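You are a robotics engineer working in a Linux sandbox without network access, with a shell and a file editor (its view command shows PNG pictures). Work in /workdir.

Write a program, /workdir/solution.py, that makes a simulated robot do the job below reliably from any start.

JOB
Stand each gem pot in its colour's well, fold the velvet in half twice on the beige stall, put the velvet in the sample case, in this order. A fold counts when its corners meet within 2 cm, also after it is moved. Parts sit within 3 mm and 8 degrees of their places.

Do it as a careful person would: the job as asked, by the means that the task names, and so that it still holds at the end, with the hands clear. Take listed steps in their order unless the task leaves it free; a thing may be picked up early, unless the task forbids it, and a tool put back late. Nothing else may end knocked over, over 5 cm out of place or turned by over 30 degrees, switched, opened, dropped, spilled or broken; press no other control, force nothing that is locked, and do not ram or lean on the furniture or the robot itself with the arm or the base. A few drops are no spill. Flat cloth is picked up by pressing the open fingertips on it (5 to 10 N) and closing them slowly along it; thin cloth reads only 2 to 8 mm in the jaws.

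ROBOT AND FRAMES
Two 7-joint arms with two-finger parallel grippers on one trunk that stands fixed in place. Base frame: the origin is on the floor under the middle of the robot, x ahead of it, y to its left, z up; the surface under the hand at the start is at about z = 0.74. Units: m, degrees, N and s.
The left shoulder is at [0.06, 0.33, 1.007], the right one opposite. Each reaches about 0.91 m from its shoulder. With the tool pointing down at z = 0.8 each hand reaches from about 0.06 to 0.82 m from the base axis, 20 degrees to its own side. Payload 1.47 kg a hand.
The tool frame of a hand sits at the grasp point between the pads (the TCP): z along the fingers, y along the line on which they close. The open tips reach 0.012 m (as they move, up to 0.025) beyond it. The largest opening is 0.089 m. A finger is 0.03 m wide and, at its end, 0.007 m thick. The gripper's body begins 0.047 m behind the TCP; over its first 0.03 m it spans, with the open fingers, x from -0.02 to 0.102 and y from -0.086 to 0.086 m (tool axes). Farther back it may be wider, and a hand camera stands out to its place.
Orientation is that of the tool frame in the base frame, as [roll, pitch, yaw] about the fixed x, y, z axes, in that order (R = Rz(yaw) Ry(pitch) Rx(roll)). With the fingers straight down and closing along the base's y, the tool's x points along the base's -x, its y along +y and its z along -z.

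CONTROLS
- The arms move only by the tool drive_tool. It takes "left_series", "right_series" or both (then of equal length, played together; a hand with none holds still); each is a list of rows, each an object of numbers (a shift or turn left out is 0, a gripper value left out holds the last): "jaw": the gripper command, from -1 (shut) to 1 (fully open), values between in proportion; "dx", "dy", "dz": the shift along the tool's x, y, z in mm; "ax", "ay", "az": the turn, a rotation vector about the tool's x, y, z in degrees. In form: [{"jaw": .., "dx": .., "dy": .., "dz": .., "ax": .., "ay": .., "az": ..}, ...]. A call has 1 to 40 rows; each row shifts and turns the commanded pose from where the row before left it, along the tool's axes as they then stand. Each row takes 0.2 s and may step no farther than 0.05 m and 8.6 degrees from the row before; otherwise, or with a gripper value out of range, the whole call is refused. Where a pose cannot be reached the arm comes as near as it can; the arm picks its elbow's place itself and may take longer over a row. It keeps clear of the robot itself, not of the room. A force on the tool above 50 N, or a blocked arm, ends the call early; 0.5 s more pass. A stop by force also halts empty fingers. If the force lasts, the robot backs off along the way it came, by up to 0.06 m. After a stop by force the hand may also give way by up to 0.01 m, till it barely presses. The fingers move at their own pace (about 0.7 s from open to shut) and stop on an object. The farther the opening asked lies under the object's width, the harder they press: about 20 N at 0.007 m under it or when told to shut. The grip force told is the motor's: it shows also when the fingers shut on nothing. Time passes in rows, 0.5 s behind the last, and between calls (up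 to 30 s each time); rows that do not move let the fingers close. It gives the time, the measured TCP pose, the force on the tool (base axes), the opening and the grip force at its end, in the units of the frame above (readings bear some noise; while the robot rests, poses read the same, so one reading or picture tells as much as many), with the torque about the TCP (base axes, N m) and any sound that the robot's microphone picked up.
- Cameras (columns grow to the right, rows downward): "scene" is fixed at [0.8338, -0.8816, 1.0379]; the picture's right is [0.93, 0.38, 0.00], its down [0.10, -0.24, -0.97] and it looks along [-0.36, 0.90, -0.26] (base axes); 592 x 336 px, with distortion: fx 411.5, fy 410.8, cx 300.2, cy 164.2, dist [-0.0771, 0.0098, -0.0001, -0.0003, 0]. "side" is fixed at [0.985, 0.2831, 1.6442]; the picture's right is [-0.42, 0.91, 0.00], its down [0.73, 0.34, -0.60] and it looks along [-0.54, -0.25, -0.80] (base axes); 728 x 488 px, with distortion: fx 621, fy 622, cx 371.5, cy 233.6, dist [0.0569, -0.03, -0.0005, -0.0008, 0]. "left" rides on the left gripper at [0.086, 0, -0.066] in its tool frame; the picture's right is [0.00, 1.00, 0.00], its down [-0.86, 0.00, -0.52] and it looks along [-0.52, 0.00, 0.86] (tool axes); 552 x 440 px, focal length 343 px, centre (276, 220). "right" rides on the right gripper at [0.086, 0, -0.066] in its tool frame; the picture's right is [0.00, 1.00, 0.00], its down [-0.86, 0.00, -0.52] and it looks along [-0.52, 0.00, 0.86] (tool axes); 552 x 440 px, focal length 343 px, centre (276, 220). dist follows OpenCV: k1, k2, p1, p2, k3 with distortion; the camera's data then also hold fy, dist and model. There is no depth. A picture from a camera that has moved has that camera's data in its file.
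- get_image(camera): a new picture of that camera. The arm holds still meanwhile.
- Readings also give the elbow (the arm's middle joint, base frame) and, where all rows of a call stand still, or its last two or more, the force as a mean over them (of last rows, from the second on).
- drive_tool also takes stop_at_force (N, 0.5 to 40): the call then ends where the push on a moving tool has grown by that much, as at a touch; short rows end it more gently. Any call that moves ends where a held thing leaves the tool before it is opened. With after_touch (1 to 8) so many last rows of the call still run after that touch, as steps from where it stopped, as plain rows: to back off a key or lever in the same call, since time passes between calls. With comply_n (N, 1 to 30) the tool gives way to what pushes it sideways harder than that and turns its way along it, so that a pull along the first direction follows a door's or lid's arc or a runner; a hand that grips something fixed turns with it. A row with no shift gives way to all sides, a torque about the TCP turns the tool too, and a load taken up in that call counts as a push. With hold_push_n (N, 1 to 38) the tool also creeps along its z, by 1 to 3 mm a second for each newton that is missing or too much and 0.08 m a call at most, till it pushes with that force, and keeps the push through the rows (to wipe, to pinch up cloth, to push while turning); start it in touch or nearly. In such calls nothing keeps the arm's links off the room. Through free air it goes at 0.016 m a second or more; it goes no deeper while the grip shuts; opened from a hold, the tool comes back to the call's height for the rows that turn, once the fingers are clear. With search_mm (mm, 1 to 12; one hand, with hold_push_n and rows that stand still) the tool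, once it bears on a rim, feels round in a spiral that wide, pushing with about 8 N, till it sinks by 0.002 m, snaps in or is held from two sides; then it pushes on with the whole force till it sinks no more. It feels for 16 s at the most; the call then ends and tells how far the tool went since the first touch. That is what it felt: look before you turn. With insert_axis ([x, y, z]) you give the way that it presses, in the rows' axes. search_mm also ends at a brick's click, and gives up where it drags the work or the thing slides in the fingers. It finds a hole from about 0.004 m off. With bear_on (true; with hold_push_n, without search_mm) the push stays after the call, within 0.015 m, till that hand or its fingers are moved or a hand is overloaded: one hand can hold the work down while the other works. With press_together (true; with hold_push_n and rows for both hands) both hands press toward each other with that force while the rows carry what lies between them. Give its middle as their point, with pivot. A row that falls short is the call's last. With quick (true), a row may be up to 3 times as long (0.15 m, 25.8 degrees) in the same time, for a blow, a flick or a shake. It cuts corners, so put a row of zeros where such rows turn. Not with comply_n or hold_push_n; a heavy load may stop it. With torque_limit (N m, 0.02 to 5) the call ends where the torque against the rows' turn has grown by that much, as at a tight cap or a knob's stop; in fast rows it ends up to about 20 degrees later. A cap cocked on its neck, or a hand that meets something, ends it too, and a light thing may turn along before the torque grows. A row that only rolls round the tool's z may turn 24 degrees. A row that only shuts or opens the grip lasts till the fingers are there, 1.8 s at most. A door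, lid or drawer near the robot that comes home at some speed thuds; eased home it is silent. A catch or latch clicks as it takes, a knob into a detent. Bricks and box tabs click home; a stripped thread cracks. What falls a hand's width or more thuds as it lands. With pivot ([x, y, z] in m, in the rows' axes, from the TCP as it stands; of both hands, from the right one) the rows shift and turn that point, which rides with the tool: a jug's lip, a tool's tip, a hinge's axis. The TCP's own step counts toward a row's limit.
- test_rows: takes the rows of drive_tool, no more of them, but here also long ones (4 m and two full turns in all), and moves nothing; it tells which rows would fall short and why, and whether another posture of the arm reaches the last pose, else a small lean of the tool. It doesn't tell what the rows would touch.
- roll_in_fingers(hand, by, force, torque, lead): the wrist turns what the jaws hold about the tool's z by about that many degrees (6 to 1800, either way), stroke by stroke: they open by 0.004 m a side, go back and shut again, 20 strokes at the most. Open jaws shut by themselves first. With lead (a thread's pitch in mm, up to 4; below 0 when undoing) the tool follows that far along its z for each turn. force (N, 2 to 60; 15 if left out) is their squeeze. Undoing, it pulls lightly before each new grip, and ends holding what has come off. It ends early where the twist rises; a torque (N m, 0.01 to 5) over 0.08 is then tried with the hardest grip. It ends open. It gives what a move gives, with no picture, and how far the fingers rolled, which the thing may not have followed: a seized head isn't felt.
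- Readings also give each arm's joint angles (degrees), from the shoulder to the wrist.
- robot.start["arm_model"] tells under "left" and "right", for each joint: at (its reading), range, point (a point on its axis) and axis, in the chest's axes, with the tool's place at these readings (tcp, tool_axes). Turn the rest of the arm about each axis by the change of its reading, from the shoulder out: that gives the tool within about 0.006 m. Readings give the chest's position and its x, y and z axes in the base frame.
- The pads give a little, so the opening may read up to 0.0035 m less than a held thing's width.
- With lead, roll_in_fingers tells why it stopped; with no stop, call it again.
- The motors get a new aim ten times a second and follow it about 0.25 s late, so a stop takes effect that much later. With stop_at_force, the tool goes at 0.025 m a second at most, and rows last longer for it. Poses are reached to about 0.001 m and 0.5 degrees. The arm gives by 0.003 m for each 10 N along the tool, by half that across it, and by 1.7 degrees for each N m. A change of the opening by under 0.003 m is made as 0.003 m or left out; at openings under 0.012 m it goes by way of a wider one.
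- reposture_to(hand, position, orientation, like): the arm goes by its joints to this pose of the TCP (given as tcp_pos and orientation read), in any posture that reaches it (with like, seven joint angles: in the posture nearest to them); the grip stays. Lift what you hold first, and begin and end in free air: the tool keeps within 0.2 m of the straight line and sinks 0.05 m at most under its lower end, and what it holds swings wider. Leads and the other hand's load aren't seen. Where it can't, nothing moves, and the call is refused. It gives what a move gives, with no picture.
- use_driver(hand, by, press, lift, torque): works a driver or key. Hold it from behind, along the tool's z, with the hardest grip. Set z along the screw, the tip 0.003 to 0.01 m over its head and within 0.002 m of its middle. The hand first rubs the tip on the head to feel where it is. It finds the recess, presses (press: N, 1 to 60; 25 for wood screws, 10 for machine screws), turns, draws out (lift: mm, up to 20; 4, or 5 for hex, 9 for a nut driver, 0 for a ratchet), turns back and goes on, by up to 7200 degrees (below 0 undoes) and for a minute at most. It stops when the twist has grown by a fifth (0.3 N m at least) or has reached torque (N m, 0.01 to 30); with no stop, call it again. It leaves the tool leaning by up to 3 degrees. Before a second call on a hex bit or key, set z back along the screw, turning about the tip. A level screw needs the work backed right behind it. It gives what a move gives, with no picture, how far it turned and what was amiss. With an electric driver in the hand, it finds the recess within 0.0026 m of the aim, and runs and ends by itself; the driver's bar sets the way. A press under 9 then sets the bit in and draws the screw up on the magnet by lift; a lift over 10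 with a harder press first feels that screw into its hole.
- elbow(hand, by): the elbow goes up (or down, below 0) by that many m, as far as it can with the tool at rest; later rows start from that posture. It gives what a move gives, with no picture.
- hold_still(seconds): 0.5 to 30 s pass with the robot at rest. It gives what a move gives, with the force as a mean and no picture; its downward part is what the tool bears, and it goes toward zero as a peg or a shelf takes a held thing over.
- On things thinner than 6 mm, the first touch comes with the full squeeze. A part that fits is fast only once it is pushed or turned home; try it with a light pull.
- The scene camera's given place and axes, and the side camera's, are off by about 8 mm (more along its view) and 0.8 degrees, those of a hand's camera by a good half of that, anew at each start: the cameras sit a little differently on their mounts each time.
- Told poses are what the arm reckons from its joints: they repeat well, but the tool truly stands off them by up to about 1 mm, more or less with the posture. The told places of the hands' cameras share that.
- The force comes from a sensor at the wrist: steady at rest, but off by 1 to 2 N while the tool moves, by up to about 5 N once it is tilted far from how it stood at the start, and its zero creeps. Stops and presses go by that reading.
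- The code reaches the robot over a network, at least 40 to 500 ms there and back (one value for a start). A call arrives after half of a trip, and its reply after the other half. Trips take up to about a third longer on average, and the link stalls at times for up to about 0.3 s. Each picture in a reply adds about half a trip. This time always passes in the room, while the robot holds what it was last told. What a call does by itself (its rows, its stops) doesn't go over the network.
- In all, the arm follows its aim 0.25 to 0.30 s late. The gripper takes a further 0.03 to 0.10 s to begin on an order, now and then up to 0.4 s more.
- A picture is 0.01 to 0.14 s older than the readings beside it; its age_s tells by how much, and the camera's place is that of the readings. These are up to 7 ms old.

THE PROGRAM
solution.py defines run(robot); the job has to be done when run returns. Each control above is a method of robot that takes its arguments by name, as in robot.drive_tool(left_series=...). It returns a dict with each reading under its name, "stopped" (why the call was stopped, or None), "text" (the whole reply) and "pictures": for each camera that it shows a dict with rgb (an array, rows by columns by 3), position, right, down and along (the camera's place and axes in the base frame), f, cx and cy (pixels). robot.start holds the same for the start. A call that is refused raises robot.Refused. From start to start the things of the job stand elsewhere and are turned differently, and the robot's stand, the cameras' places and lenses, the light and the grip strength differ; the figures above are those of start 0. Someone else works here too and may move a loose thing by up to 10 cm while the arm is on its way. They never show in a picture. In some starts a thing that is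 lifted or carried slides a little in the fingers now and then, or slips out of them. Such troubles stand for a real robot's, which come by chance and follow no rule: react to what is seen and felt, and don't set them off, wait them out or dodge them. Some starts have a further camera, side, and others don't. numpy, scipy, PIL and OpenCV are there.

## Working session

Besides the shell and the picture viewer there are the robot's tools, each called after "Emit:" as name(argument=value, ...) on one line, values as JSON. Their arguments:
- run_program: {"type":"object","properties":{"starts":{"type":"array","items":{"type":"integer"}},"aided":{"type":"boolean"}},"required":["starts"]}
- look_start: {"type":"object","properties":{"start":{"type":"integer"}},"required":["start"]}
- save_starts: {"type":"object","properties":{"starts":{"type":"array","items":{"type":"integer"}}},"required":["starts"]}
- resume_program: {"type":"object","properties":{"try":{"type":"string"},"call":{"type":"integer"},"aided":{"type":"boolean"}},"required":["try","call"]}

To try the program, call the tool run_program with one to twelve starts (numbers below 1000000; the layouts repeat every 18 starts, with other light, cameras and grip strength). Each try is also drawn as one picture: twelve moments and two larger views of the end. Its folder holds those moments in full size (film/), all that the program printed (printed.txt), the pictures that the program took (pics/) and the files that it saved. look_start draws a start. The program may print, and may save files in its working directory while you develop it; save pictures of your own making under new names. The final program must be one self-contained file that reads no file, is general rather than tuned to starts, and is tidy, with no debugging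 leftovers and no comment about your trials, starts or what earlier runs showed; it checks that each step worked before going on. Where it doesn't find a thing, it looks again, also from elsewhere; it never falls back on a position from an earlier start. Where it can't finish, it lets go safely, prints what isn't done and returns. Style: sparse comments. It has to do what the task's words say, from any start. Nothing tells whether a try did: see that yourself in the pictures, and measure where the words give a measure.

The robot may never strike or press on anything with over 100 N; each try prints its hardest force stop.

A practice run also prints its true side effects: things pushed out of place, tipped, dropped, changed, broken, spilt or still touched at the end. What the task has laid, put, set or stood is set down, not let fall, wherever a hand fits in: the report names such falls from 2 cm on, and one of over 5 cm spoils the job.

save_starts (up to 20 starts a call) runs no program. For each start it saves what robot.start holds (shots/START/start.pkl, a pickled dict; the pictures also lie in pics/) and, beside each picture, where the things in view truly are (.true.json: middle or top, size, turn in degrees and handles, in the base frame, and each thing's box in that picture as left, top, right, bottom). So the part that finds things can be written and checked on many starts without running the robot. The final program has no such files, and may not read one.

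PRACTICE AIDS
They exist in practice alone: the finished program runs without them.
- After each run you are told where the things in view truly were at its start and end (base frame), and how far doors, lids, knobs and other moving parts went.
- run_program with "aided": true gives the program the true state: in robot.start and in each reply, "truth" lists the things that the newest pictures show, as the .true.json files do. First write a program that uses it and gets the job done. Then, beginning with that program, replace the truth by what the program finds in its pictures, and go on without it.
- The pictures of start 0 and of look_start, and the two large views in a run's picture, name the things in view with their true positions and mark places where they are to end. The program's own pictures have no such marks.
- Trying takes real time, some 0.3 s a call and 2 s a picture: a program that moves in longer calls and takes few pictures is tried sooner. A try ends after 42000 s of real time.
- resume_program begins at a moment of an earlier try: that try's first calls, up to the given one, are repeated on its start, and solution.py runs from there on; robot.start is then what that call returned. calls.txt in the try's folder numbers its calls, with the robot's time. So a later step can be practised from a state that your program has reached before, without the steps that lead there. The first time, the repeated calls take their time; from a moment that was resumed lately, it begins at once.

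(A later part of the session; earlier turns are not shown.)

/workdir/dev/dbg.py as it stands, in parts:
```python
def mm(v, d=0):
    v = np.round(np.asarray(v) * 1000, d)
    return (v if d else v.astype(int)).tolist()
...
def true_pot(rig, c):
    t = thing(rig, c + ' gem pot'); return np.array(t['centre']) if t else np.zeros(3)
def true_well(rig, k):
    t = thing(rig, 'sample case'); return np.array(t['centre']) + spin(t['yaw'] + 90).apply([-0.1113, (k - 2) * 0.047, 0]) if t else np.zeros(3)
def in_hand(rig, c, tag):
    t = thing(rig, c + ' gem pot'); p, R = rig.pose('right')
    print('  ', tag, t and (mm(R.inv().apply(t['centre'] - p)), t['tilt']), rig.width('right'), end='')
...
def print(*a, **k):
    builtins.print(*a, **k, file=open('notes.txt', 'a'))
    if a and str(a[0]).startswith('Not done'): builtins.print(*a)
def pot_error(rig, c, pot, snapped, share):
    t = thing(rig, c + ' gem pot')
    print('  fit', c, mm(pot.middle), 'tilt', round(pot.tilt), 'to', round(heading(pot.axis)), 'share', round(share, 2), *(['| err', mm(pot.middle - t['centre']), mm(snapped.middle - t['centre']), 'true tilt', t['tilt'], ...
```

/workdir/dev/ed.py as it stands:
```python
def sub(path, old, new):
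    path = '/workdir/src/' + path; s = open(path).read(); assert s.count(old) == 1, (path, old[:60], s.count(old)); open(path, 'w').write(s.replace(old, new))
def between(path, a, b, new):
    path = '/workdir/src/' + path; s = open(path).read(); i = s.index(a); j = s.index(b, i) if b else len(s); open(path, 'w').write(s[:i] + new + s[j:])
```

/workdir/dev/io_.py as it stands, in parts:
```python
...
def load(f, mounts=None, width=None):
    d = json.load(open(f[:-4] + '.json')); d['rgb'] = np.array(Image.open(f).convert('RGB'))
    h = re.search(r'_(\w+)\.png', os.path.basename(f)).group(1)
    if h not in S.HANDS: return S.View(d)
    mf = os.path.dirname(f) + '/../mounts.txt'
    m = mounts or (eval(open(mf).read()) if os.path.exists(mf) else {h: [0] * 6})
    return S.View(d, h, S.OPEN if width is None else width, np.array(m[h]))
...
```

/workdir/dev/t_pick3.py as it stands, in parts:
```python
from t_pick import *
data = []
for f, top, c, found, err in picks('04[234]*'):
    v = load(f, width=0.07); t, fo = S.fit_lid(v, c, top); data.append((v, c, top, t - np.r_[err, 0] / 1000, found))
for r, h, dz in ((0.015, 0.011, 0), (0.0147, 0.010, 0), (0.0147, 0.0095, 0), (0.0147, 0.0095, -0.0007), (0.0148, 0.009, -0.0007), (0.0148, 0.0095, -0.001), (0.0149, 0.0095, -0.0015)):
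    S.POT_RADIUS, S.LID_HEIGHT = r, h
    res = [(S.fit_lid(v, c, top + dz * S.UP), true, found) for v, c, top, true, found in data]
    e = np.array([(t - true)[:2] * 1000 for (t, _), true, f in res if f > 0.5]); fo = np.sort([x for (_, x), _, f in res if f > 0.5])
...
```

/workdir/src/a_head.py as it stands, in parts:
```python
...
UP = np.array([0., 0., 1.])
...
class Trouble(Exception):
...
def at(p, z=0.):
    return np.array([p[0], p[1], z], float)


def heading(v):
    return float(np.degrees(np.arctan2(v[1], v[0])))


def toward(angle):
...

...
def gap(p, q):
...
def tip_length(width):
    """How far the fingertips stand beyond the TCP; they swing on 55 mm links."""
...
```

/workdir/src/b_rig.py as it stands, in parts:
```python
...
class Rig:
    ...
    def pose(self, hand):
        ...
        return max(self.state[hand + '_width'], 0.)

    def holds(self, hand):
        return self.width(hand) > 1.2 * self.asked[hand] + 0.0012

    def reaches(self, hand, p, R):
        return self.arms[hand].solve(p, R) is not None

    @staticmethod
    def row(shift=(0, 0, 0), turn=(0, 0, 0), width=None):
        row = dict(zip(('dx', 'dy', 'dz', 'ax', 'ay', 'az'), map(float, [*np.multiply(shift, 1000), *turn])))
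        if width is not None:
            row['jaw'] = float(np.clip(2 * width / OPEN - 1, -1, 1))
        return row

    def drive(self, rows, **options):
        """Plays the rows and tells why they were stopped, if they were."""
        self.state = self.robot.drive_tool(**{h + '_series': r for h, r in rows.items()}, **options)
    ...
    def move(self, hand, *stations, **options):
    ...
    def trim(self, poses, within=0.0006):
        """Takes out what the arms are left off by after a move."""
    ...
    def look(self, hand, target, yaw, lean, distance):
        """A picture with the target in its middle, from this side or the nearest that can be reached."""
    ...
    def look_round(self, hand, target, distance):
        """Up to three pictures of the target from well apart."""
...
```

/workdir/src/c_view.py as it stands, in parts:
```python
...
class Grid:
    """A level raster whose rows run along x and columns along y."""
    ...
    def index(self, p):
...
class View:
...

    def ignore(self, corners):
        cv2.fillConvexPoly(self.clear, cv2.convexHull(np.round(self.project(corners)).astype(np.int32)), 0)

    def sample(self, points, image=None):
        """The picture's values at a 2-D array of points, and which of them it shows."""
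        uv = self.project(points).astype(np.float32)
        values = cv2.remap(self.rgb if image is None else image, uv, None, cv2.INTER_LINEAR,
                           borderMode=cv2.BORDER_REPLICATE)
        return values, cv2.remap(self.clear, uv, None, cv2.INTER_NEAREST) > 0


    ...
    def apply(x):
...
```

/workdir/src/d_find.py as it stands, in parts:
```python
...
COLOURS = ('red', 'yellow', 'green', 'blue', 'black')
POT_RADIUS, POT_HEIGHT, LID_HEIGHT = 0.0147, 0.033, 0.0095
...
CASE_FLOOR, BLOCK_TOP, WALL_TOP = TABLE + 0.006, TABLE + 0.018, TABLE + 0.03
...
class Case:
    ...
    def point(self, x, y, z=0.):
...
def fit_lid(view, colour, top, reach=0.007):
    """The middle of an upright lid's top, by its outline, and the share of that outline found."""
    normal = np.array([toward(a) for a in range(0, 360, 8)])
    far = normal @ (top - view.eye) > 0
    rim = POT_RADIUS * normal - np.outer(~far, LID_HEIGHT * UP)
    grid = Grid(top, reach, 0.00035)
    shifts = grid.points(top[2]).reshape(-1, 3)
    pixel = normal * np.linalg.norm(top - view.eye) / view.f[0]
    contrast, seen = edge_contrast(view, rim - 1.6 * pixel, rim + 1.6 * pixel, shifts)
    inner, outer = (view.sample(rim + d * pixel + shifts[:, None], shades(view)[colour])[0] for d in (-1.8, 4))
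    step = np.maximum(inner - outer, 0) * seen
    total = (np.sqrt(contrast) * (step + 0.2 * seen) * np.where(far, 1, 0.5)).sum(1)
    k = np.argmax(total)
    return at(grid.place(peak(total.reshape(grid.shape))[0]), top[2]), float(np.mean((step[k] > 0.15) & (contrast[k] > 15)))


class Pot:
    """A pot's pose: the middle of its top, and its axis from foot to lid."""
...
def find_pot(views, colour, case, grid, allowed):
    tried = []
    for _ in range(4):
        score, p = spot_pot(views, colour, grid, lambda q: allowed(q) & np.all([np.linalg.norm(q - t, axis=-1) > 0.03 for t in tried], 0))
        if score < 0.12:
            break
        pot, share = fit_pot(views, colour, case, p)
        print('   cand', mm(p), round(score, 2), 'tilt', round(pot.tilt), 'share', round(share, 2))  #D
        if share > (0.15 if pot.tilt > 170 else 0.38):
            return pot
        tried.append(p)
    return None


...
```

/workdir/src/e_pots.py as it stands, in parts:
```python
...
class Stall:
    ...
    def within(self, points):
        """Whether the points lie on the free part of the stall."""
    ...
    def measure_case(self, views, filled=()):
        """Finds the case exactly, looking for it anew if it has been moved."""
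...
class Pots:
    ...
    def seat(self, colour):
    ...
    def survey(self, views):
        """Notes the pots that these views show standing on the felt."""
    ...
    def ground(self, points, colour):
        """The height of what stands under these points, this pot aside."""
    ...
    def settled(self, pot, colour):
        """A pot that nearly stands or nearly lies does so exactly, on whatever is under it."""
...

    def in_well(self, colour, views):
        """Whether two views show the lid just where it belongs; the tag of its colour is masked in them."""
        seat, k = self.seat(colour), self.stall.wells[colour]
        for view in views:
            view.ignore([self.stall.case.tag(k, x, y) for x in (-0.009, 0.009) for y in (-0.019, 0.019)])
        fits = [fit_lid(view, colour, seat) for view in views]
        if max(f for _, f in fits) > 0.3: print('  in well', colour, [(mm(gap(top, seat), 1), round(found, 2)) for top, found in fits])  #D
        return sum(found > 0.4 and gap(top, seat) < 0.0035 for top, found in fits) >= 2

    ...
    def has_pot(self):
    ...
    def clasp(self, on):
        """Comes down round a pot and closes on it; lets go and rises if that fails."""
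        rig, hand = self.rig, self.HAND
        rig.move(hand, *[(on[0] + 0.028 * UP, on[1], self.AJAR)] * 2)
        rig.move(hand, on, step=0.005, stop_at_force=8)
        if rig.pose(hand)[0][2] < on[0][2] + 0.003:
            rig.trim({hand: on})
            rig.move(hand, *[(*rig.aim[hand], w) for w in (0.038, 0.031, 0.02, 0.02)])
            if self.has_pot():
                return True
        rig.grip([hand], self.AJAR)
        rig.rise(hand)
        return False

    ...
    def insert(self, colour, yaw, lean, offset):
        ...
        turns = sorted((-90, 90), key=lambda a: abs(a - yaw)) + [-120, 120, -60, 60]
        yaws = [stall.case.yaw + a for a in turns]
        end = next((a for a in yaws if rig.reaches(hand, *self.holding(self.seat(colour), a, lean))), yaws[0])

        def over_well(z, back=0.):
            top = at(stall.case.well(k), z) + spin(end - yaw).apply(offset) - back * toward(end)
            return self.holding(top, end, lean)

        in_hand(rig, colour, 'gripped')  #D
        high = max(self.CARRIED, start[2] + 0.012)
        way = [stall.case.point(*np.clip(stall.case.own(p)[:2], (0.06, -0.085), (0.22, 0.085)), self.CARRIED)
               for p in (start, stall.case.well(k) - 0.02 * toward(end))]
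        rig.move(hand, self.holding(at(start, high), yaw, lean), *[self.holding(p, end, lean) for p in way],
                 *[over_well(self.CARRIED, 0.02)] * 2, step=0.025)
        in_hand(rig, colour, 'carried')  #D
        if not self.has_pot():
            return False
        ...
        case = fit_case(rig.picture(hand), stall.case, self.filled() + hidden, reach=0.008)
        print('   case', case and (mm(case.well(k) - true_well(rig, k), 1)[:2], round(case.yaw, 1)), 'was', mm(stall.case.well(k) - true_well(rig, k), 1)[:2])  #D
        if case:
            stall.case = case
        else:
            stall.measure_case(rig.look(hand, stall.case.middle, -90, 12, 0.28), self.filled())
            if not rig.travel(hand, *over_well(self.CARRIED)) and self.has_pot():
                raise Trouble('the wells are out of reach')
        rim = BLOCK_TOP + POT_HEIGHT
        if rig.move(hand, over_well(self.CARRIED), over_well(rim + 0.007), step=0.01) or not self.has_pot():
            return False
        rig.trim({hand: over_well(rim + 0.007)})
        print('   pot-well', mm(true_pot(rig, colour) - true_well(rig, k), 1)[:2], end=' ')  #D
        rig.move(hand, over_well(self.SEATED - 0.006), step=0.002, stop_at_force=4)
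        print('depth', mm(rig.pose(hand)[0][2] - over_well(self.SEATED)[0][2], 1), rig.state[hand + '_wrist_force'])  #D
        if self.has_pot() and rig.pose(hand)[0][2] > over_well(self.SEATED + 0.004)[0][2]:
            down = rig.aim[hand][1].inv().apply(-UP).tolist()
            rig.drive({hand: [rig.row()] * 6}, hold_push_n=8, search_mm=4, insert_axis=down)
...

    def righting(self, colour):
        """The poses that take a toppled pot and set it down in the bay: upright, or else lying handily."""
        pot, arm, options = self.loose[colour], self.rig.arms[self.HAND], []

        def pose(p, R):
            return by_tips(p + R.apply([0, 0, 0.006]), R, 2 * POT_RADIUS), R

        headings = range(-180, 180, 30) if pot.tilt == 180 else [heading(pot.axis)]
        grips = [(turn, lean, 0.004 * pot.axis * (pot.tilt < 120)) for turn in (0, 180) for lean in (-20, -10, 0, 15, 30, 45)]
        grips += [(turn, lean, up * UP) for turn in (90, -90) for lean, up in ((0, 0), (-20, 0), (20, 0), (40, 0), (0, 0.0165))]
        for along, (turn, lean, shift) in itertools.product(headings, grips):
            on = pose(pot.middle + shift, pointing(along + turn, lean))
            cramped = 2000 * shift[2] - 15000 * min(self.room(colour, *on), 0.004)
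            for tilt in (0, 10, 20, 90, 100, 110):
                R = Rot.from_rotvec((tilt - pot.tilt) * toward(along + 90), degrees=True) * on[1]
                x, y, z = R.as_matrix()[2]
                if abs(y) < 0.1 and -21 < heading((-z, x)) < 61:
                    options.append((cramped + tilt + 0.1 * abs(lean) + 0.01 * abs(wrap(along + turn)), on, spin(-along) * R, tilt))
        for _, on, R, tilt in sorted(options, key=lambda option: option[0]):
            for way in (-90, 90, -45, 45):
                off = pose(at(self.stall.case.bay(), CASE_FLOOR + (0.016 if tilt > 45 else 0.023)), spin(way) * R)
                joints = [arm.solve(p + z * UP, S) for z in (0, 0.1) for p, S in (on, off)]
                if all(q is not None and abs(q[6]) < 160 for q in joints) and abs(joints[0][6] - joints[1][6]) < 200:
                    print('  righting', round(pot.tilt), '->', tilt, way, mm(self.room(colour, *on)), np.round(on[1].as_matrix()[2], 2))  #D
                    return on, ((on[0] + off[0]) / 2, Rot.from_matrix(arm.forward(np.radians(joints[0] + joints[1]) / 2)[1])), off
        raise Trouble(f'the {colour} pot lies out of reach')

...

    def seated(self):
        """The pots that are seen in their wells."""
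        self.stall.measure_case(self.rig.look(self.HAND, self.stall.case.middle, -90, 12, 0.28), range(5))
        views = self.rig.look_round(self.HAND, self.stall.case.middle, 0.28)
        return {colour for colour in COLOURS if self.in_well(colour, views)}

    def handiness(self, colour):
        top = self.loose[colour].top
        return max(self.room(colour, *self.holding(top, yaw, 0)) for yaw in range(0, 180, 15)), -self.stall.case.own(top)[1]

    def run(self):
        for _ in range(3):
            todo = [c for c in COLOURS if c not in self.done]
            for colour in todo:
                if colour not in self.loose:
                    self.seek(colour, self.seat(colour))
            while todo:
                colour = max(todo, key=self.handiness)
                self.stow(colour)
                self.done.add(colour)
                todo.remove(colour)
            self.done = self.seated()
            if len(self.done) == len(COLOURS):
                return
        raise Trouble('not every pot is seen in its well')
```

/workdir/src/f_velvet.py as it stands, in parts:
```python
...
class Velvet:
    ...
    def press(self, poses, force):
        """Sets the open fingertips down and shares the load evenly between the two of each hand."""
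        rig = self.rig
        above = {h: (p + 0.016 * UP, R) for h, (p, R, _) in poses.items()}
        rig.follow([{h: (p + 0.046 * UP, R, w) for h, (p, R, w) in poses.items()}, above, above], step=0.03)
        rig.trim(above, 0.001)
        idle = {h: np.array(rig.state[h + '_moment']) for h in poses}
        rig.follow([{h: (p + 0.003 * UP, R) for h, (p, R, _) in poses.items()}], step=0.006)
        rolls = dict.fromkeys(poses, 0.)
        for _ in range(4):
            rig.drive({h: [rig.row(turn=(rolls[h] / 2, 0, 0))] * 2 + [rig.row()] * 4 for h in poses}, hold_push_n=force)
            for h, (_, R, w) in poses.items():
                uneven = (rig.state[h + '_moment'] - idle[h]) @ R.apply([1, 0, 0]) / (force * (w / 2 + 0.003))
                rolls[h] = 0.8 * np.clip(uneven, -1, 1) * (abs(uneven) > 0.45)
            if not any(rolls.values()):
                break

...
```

View /tmp/m.png

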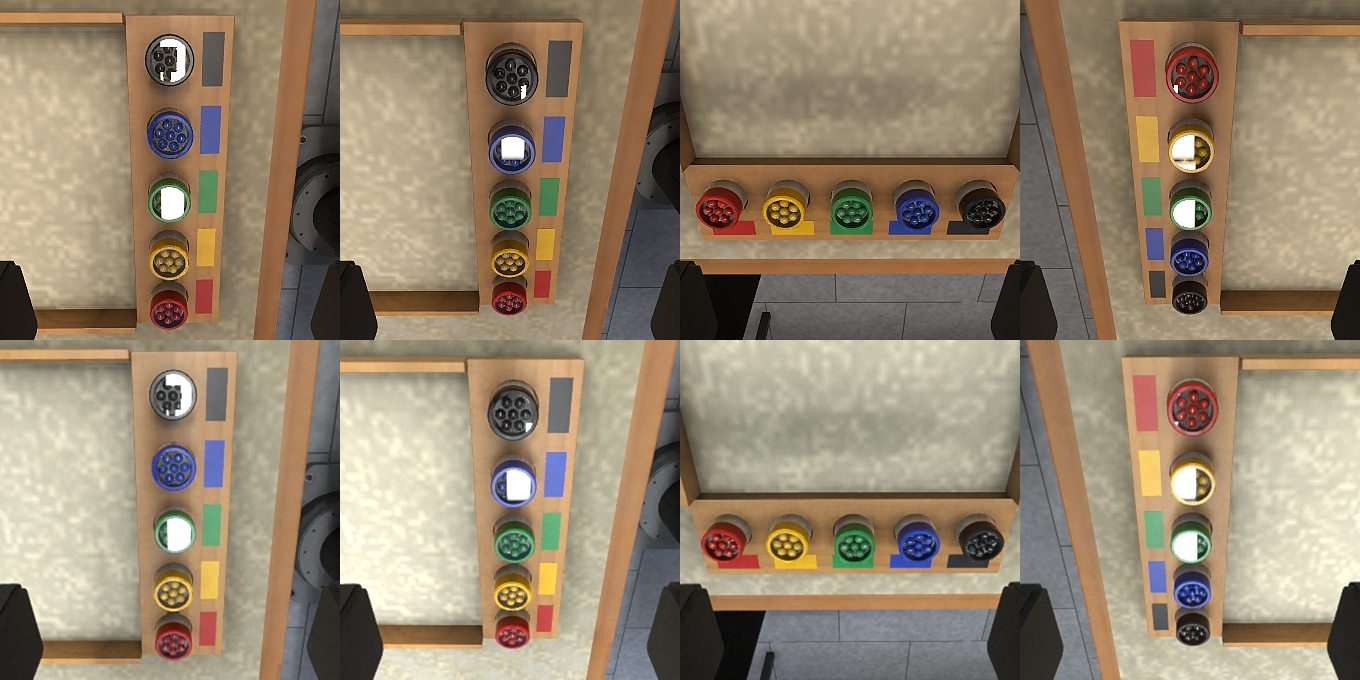

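```bash
cd /workdir/dev; python3 - <<'E'
from ed import *
sub('d_find.py', "total = (np.sqrt(contrast) * (step + 0.2 * seen)", "total = (np.tanh(contrast / 60) * (step + 0.2 * seen)")
between('c_view.py', "    def ignore(self, corners):", "    def sample(", "")
between('e_pots.py', "    def in_well(self, colour, views):", "    @staticmethod\n    def holding", '''    def seated(self):
        """The pots whose lids are seen just where they belong, from both ends of the row of wells."""
        views = [view for yaw, lean in ((90, 0), (-90, 0), (-90, 12))
                 for view in self.rig.look(self.HAND, self.stall.case.middle, yaw, lean, 0.28)]
        self.stall.measure_case(views[-1:], range(5))
        seated = set()
        for colour in COLOURS:
            fits = [fit_lid(view, colour, self.seat(colour)) for view in views]
            off, found = np.mean([(gap(top, self.seat(colour)), found) for top, found in fits], 0)
            print('  ', colour, mm(off, 1), round(found, 2), end='' if colour != 'black' else '\\n')  #D
            if off < 0.003 and found > 0.4:
                seated.add(colour)
        return seated

    def seek(self, colour, near):
        """Looks for a pot that was moved or has fallen: in its well, near this place, then all over the stall."""
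        stall = self.stall
        if gap(near, self.seat(colour)) < 0.08 and colour in self.seated():
            self.loose[colour] = Pot(self.seat(colour))
            return
        places = [stall.case.point(x, y) for y in (0, 0.2, -0.18, 0.4, 0.6) for x in (0.2, 0.02, 0.38)]
        for target in [near] + sorted(places, key=lambda p: gap(p, near)):
            for _ in range(3):
                views = self.rig.look_round(self.HAND, target, 0.27)
                pot = len(views) > 1 and find_pot(views, colour, stall.case, Grid(target, 0.24, 0.003),
                                                  lambda p: stall.within(p) & (p[..., 2] > self.ground(p, colour) + 0.002))
                if not pot:
                    break
                pot_error(self.rig, colour, pot, self.settled(pot, colour), 0)  #D
                if gap(pot.middle, target) < 0.06:
                    self.survey(views)
                    self.loose[colour] = self.settled(pot, colour)
                    return
                target = pot.middle
        raise Trouble(f'the {colour} pot was not found')

''')
between('e_pots.py', '''    def seated(self):
        """The pots that are seen in their wells."""''', "    def handiness", "")
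sub('d_find.py', "if share > (0.15 if pot.tilt > 170 else 0.38):", "if share > (0.15 if pot.tilt > 170 else 0.38) and allowed(pot.middle + 0.002 * UP):")
sub('e_pots.py', '''        rig.move(hand, *[(on[0] + 0.028 * UP, on[1], self.AJAR)] * 2)
        rig.move(hand, on, step=0.005, stop_at_force=8)
''', '''        rig.move(hand, *[(on[0] + 0.035 * UP, on[1], self.AJAR)] * 2, on, step=0.005, stop_at_force=8)
''')
between('e_pots.py', "        rim = BLOCK_TOP + POT_HEIGHT\n", "    def righting", '''        return not rig.move(hand, over_well(self.CARRIED), step=0.01) and self.sink(*over_well(self.SEATED))

    def sink(self, home, R):
        """Lowers the pot; where it meets the well's rim, the wrist's moment tells which way to shift it."""
        rig, hand = self.rig, self.HAND
        down, height = R.inv().apply(-UP).tolist(), 0.021
        lever = -POT_HEIGHT * UP + R.apply([0, 0, tip_length(2 * POT_RADIUS) - 0.018])
        for _ in range(8):
            rig.move(hand, (at(rig.aim[hand][0], home[2] + height), R), *[(home + height * UP, R)] * 2, step=0.01)
            rig.trim({hand: (home + height * UP, R)}, 0.0003)
            idle = rig.load(hand)
            print('   pot-well', mm(true_pot(rig, self.colour) - true_well(rig, self.stall.wells[self.colour]), 1)[:2], mm(rig.pose(hand)[0] - home, 1)[:2], end=' ')  #D
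            if self.has_pot():
                rig.move(hand, (home - 0.005 * UP, R), step=0.0012, stop_at_force=3)
            height = rig.pose(hand)[0][2] - home[2]
            print('depth', mm(rig.pose(hand)[0] - home, 1), end=' ' if height > 0.008 else '\\n')  #D
            if height < 0.008 or not self.has_pot():
                return self.has_pot()
            rig.drive({hand: [rig.row()] * 6}, hold_push_n=4, insert_axis=down)
            force, moment = rig.load(hand) - idle
            rim = np.cross(UP, moment - np.cross(lever, force))
            print('load', force.round(2), 'rim', mm(rim / max(force[2], 0.5), 1)[:2])  #D
            home, height = home - 0.001 * toward(heading(rim)), height + 0.005
        return False

''')
sub('e_pots.py', "        in_hand(rig, colour, 'gripped')  #D", "        self.colour = colour  #D")
sub('b_rig.py', "    def holds(self, hand):", '''    def load(self, hand):
        return np.array([self.state[hand + '_wrist_force'], self.state[hand + '_moment']])

    def holds(self, hand):''')
sub('f_velvet.py', "idle = {h: np.array(rig.state[h + '_moment']) for h in poses}", "idle = {h: rig.load(h) for h in poses}")
sub('f_velvet.py', "(rig.state[h + '_moment'] - idle[h]) @", "(rig.load(h) - idle[h])[1] @")
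E
./b.sh; python3 t_seat.py '044*' | python3 -c "
import sys,numpy as np
r=[np.array(eval(l[l.index('['):]))[[0,1,3]].mean(0) for l in sys.stdin if l.startswith('  ')]
print(np.max(r,0),np.min(r,0))"; sed -i 's/^for r, h, dz in .*/for r, h, dz in ((0.0147, 0.0095, -0.0005),):/' t_pick3.py; python3 t_pick3.py; cat t_pot.py | head -40
```

```text
[2.2 1. ] [0.23333333 0.57333333]
0.0147 0.0095 -0.0005 [-0.09 -0.47] [0.61 0.57] [0.78 0.84 0.87 0.87 0.87 0.89] 1.0 [0.29, 0.11]
from io_ import *
import time, pickle, cv2
from multiprocessing import Pool
def items():
    for d in sorted(glob.glob('/workdir/runs/041*')):
        for i, r in enumerate(pickle.load(open(d + '/data.pkl', 'rb'))): yield d.split('start')[1], r
def job(x):
    s, r = x; views = []
    for d in r['views']:
        v = S.View.__new__(S.View); v.__dict__ = d; v.rgb = v.rgb.astype(np.float32); v.clear = v.past_fingers(); views.append(v)
    c = r['colour']; case = S.Case(*r['case']); t = r['truth'][c]; t0 = time.time()
    maps = [S.lid_map(v, c, case, r['wells'][c]) for v in views]
    within = lambda p: (np.abs(p[..., 0] - case.middle[0] - .185) < .285) & (p[..., 1] > case.middle[1] - .28) & (p[..., 2] > case.height(p) + 0.003)
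    sc = share = 0; pot = S.find_pot(views, maps, S.Grid(t['centre'], .24, .003), within)
    far = S.find_pot(views, maps, S.Grid(t['centre'], .24, .003), lambda p: within(p) & (np.linalg.norm(p - t['centre'], axis=-1) > .07))
    if far and S.gap(far.middle, t['centre']) > .01: print('FALSE', s, c, S.mm(far.middle), far.tilt)
    line = f"{s:>3} {c:6} n{len(views)} sc {sc:.2f} err {S.mm(pot.middle - t['centre'])} tilt {pot.tilt:.0f} true {t['tilt']} z {S.mm(t['centre'][2] - .74)} share {share:.2f} {time.time() - t0:.0f}s"
    tiles = []
    for v in views:
        uv = v.project(t['centre']); im = cv2.resize(cv2.getRectSubPix(v.rgb.astype(np.uint8), (72, 72), tuple(map(float, uv))), None, fx=2, fy=2, interpolation=cv2.INTER_CUBIC)
        ac = np.linalg.svd(pot.axis[None])[2][1:]; a = np.radians(np.arange(0, 360, 20)); ring = np.c_[np.cos(a), np.sin(a)] @ ac * .015
        for h, col in ((0, (255, 0, 255)), (.0335, (0, 255, 255))):
            for q in (v.project(pot.top - h * pot.axis + ring) - uv + 35.5) * 2 + .5: cv2.circle(im, tuple(np.round(q).astype(int).tolist()), 0, col, -1)
        tiles.append(im)
    im = np.hstack(tiles + [tiles[0] * 0] * (3 - len(tiles))); cv2.putText(im, f"{s} {t['tilt']}/{pot.tilt:.0f}", (2, 12), 0, .45, (255, 255, 255))
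    return line, im
if __name__ == '__main__':
    with Pool() as pool: R = pool.map(job, list(items()))
    for l, _ in R: print(l)
    ims = [i for _, i in R]
    Image.fromarray(np.vstack([np.hstack(ims[k:k + 4]) for k in range(0, 40, 4)])).save('/workdir/dev/m.png')
```

```bash
cd /workdir && ls src dev && wc -l src/*.py && cat dev/b.sh && cat src/a_head.py src/b_rig.py
```

```text
dev:
b.sh
cl.py
crop.py
dbg.py
e1.py
e10.py
e11.py
e12.py
e13.py
e14.py
e15.py
e16.py
e17.py
e2.py
e3.py
e4.py
e5.py
e6.py
e7.py
e8.py
e9.py
ed.py
hand.png
io_.py
k.py
last.sh
lib0.py
lib1.py
m.png
mont.py
mounts.pkl
notes.txt
off.py
p1.py
p2.py
r1.py
r2.py
r3.py
r4.py
r5.py
r6.py
r7.py
r8.py
r9.py
r_pots.py
rb.sh
res.py
side.png
skip.py
t.py
t_bb.py
t_cal.py
t_case.py
t_col.py
t_edge.py
t_find.py
t_lid.py
t_pick.py
t_pick2.py
t_pick3.py
t_pot.py
t_reach.py
t_seat.py
t_vel.py
v.sh
v1.py
v2.py
x1.py
x2.py
x3.py

src:
a_head.py
b_rig.py
c_view.py
d_find.py
e_pots.py
f_velvet.py
g_main.py
   72 src/a_head.py
  205 src/b_rig.py
  153 src/c_view.py
  342 src/d_find.py
  357 src/e_pots.py
  283 src/f_velvet.py
   20 src/g_main.py
 1432 total
#!/bin/bash
# usage: b.sh [extra files]   (debug build)
cd /workdir; cat src/*.py dev/dbg.py "$@" > solution.py; python3 -m py_compile solution.py
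"""Stands the gem pots in their wells, folds the velvet twice and lays it in the sample case."""
import contextlib
import itertools

import cv2
import numpy as np
from scipy import ndimage
from scipy.optimize import least_squares, linear_sum_assignment
from scipy.spatial.transform import Rotation as Rot

HANDS = ('left', 'right')
SIDE = {'left': 1, 'right': -1}
TABLE = 0.74
OPEN = 0.089
UP = np.array([0., 0., 1.])
CAM_AT = np.array([0.086, 0., -0.066])
CAM_AXES = Rot.from_matrix([[0, -0.854, -0.52], [1, 0, 0], [0, -0.52, 0.854]])


class Trouble(Exception):
    pass


# ---------------------------------------------------------------- geometry

def unit(v):
    v = np.asarray(v, float)
    return v / np.linalg.norm(v)


def at(p, z=0.):
    return np.array([p[0], p[1], z], float)


def heading(v):
    return float(np.degrees(np.arctan2(v[1], v[0])))


def toward(angle):
    return np.array([np.cos(np.radians(angle)), np.sin(np.radians(angle)), 0.])


def wrap(angle, period=360):
    return (angle + period / 2) % period - period / 2


def gap(p, q):
    return float(np.hypot(p[0] - q[0], p[1] - q[1]))


def spin(angle):
    return Rot.from_euler('z', angle, degrees=True)


def pointing(yaw, lean=0., way=None):
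    """Tool pointing down with its camera side toward yaw; the fingertips lean toward way."""
    axis = toward((yaw if way is None else way) - 90)
    return Rot.from_rotvec(lean * axis, degrees=True) * spin(yaw) * Rot.from_euler('x', 180, degrees=True)


def tip_length(width):
    """How far the fingertips stand beyond the TCP; they swing on 55 mm links."""
    return np.sqrt(0.055 ** 2 - (width / 2 - 0.0085) ** 2) - 0.0292


def by_tips(p, R, width=0.):
    return np.asarray(p) - R.apply([0, 0, tip_length(width)])


def viewpoint(target, yaw, lean, distance):
    R = pointing(yaw, lean)
    return at(target, TABLE) - distance * (R * CAM_AXES).apply(UP) - R.apply(CAM_AT), R

# ---------------------------------------------------------------- moving

class Arm:
    """Kinematics of one arm, for choosing poses and postures that it can take."""

    def __init__(self, model, chest):
        self.zero, self.limits = np.radians(model['at']), np.radians(model['range'])
        self.points, self.tcp = np.array(model['point']) + chest, np.array(model['tcp']) + chest
        self.axes = np.array([unit(a) for a in model['axis']])
        self.tool = np.array(model['tool_axes']).T
        self.shoulder = self.points[0]

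    def forward(self, q):
        R, t, points, axes = np.eye(3), np.zeros(3), [], []
        turns = Rot.from_rotvec(self.axes * (q - self.zero)[:, None]).as_matrix()
        for point, axis, turn in zip(self.points, self.axes, turns):
            points.append(R @ point + t)
            axes.append(R @ axis)
            t, R = t + R @ (point - turn @ point), R @ turn
        return R @ self.tcp + t, R @ self.tool, np.array(points), np.array(axes)

    def solve(self, p, R):
        """Joint angles for a pose, with the elbow up as far as may be; None if out of reach."""
        R = R.as_matrix()
        wrist = p - 0.25 * R[:, 2] - self.shoulder
        if np.linalg.norm(wrist) > 0.697:
            return None
        for swivel in (0, 0.6, -0.6):
            q = np.array([self.axes[0][2] * np.arctan2(wrist[1], wrist[0]) - swivel, 0.2, swivel, 2, 0, 0.9, 0])
            _, now, _, axes = self.forward(q)
            q[6] = np.arctan2(np.cross(now[:, 0], R[:, 0]) @ axes[6], now[:, 0] @ R[:, 0])
            for step in range(50):
                tcp, now, points, axes = self.forward(q)
                miss = np.r_[p - tcp, 0.3 * Rot.from_matrix(R @ now.T).as_rotvec()]
                if np.linalg.norm(miss) < 2e-4:
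                    return np.degrees(q)
                keep = 0.1 * (step < 25)
                J = np.vstack([np.cross(axes, tcp - points).T, 0.3 * axes.T, keep * np.eye(7)[2]])
                d = np.linalg.solve(J.T @ J + 1e-4 * np.eye(7), J.T @ np.r_[miss, keep * (swivel - q[2])])
                q = np.clip(q + d * 0.4 / max(np.abs(d).max(), 0.4), self.limits[:, 0] + 0.05, self.limits[:, 1] - 0.05)
        return None


class Rig:
    """The robot, moved by poses in the base frame."""

    HIGH = TABLE + 0.13

    def __init__(self, robot):
        self.robot, self.state = robot, robot.start
        if 'left_tcp_pos' not in self.state: self.state = robot.hold_still(seconds=0.5)  #D
        chest = np.array(self.state['chest position'])
        self.arms = {h: Arm(robot.start['arm_model'][h], chest) for h in HANDS}
        self.aim = {h: self.pose(h) for h in HANDS}
        self.asked = dict.fromkeys(HANDS, OPEN)
        self.mounts = {h: np.zeros(6) for h in HANDS}

    def pose(self, hand):
        return (np.array(self.state[hand + '_tcp_pos']),
                Rot.from_euler('xyz', self.state[hand + '_orientation'], degrees=True))

    def width(self, hand):
        return max(self.state[hand + '_width'], 0.)

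    def load(self, hand):
        return np.array([self.state[hand + '_wrist_force'], self.state[hand + '_moment']])

    def holds(self, hand):
        return self.width(hand) > 1.2 * self.asked[hand] + 0.0012

    def reaches(self, hand, p, R):
        return self.arms[hand].solve(p, R) is not None

    @staticmethod
    def row(shift=(0, 0, 0), turn=(0, 0, 0), width=None):
        row = dict(zip(('dx', 'dy', 'dz', 'ax', 'ay', 'az'), map(float, [*np.multiply(shift, 1000), *turn])))
        if width is not None:
            row['jaw'] = float(np.clip(2 * width / OPEN - 1, -1, 1))
        return row

    def drive(self, rows, **options):
        """Plays the rows and tells why they were stopped, if they were."""
        self.state = self.robot.drive_tool(**{h + '_series': r for h, r in rows.items()}, **options)
        for hand in rows:
            p, R = self.aim[hand]
            for r in rows[hand]:
                p = p + R.apply([r['dx'], r['dy'], r['dz']]) / 1000
                R = R * Rot.from_rotvec([r['ax'], r['ay'], r['az']], degrees=True)
                if 'jaw' in r:
                    self.asked[hand] = (r['jaw'] + 1) / 2 * OPEN
            q, S = self.pose(hand)
            astray = np.linalg.norm(p - q) > 0.006 or (R.inv() * S).magnitude() > 0.04
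            self.aim[hand] = (q, S) if astray or self.state['stopped'] or 'hold_push_n' in options else (p, R)
            open('log.txt', 'a').write(f"{self.state['time']} {hand} {len(rows[hand])} {mm(q)} {mm(q - p, 1)} {mm(self.width(hand))} {options}\n")  #D
            if np.linalg.norm(p - q) > 0.009 and not options: print('   astray', hand, mm(p), mm(q - p), round(np.degrees((R.inv() * S).magnitude()), 1))  #D
        if self.state['stopped'] and 'stop_at_force' not in options: print('   STOP', self.state['time'], self.state['stopped'][:110])  #D
        if 'passed its limit' in (self.state['stopped'] or ''):
            raise Trouble('a hand ran into something')
        return self.state['stopped']

    def follow(self, stations, step=0.04, turn=8., **options):
        """Straight from station to station; each maps hands to (place, attitude[, opening])."""
        last = dict(self.aim)
        rows = {h: [] for h in stations[0]}
        for station in stations:
            moves = {h: (s[0] - last[h][0], (last[h][1].inv() * s[1]).as_rotvec(degrees=True)) for h, s in station.items()}
            n = int(max(max(np.linalg.norm(d) / step, np.linalg.norm(a) / turn) for d, a in moves.values())) + 1
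            for h, (d, a) in moves.items():
                for k in range(n):
                    R = last[h][1] * Rot.from_rotvec(a * k / n, degrees=True)
                    rows[h].append(self.row(R.inv().apply(d / n), a / n, *station[h][2:]))
                last[h] = station[h][:2]
        for k in range(0, max(map(len, rows.values())), 40):
            if self.drive({h: r[k:k + 40] for h, r in rows.items()}, **options):
                break
        return self.state['stopped']

    def move(self, hand, *stations, **options):
        return self.follow([{hand: s} for s in stations], **options)

    def grip(self, hands, width, rows=2):
        return self.drive({h: [self.row(width=width)] * rows for h in hands})

    def trim(self, poses, within=0.0006):
        """Takes out what the arms are left off by after a move."""
        for _ in range(2):
            if all(gap(self.pose(h)[0], p) < within for h, (p, _) in poses.items()):
                break
            self.aim.update({h: (self.pose(h)[0], self.aim[h][1]) for h in poses})
            self.follow([poses])
        self.aim.update({h: (self.pose(h)[0], self.aim[h][1]) for h in poses})

    def rise(self, hand, z=HIGH):
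        for _ in range(2):
            p, R = self.aim[hand]
            if p[2] < z - 0.01:
                self.move(hand, (at(p, z), R))

    def travel(self, hand, p, R, width=OPEN):
        """Takes a hand to a pose by way of free air, into a good posture; an empty one opens to this width."""
        over = at(p, max(p[2], self.HIGH))
        joints = self.arms[hand].solve(over, R)
        if joints is None:
            return False
        self.rise(hand)
        try:
            self.state = self.robot.reposture_to(hand=hand, position=over.tolist(), like=joints.tolist(),
                                                 orientation=R.as_euler('xyz', degrees=True).tolist())
        except self.robot.Refused as why:  #D
            print('   refused', hand, mm(over), str(why)[:150]); return False  #D
        except self.robot.Refused:
            return False
        arrived = np.linalg.norm(self.pose(hand)[0] - over) < 0.006
        if not arrived: print('   travel short', hand, mm(over), self.state['stopped'])  #D
        self.aim[hand] = (over, R) if arrived else self.pose(hand)
        if self.holds(hand) or abs(self.width(hand) - width) < 0.003:
            width = None
        if arrived and (p[2] < self.HIGH or width):
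            return not self.move(hand, (p, R, width), (p, R, width))
        return arrived

    def park(self, hand):
        p = np.array([0.36, SIDE[hand] * 0.55, TABLE + 0.25])
        if gap(self.aim[hand][0], p) > 0.02:
            self.travel(hand, p, pointing(SIDE[hand] * 60))

    def set_down(self, hand):
        """Lowers what the hand holds till it touches, and lets go."""
        if self.holds(hand):
            p, R = self.aim[hand]
            self.move(hand, (at(p, min(p[2], TABLE + 0.028)), R), step=0.003, stop_at_force=3)
            self.move(hand, *[(*self.aim[hand], self.width(hand) + w) for w in (0.003, 0.003, 0.007, 0.013)])

    def withdraw(self):
        for hand in HANDS:
            with contextlib.suppress(Trouble, self.robot.Refused):
                self.set_down(hand)
        for hand in HANDS:
            with contextlib.suppress(Trouble, self.robot.Refused):
                self.park(hand)

    def picture(self, camera):
        picture = self.robot.get_image(camera=camera)['pictures'][camera]
        if camera in HANDS:
            return View(picture, camera, self.width(camera), self.mounts[camera])
        return View(picture)

    def look(self, hand, target, yaw, lean, distance):
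        """A picture with the target in its middle, from this side or the nearest that can be reached."""
        for turn, tilt in ((0, 0), (0, -12), (0, 12), (30, 0), (-30, 0), (60, 0), (-60, 0), (-yaw, 45 - lean)):
            p, R = viewpoint(target, yaw + turn, lean + tilt, distance)
            if np.linalg.norm(p - self.aim[hand][0]) < 0.005 or self.travel(hand, p, R):
                return [self.picture(hand)]
        return []

    def look_round(self, hand, target, distance):
        """Up to three pictures of the target from well apart."""
        views = []
        for yaw, lean in ((-90, 0), (0, 0), (90, 0), (45, 58), (-45, 58), (0, 30), (-140, 0), (140, 0)):
            p, R = viewpoint(target, yaw, lean, distance)
            apart = all(np.linalg.norm(p + R.apply(CAM_AT) - view.eye) > 0.4 * distance for view in views)
            if len(views) < 3 and apart and self.travel(hand, p, R):
                views.append(self.picture(hand))
        return views
```

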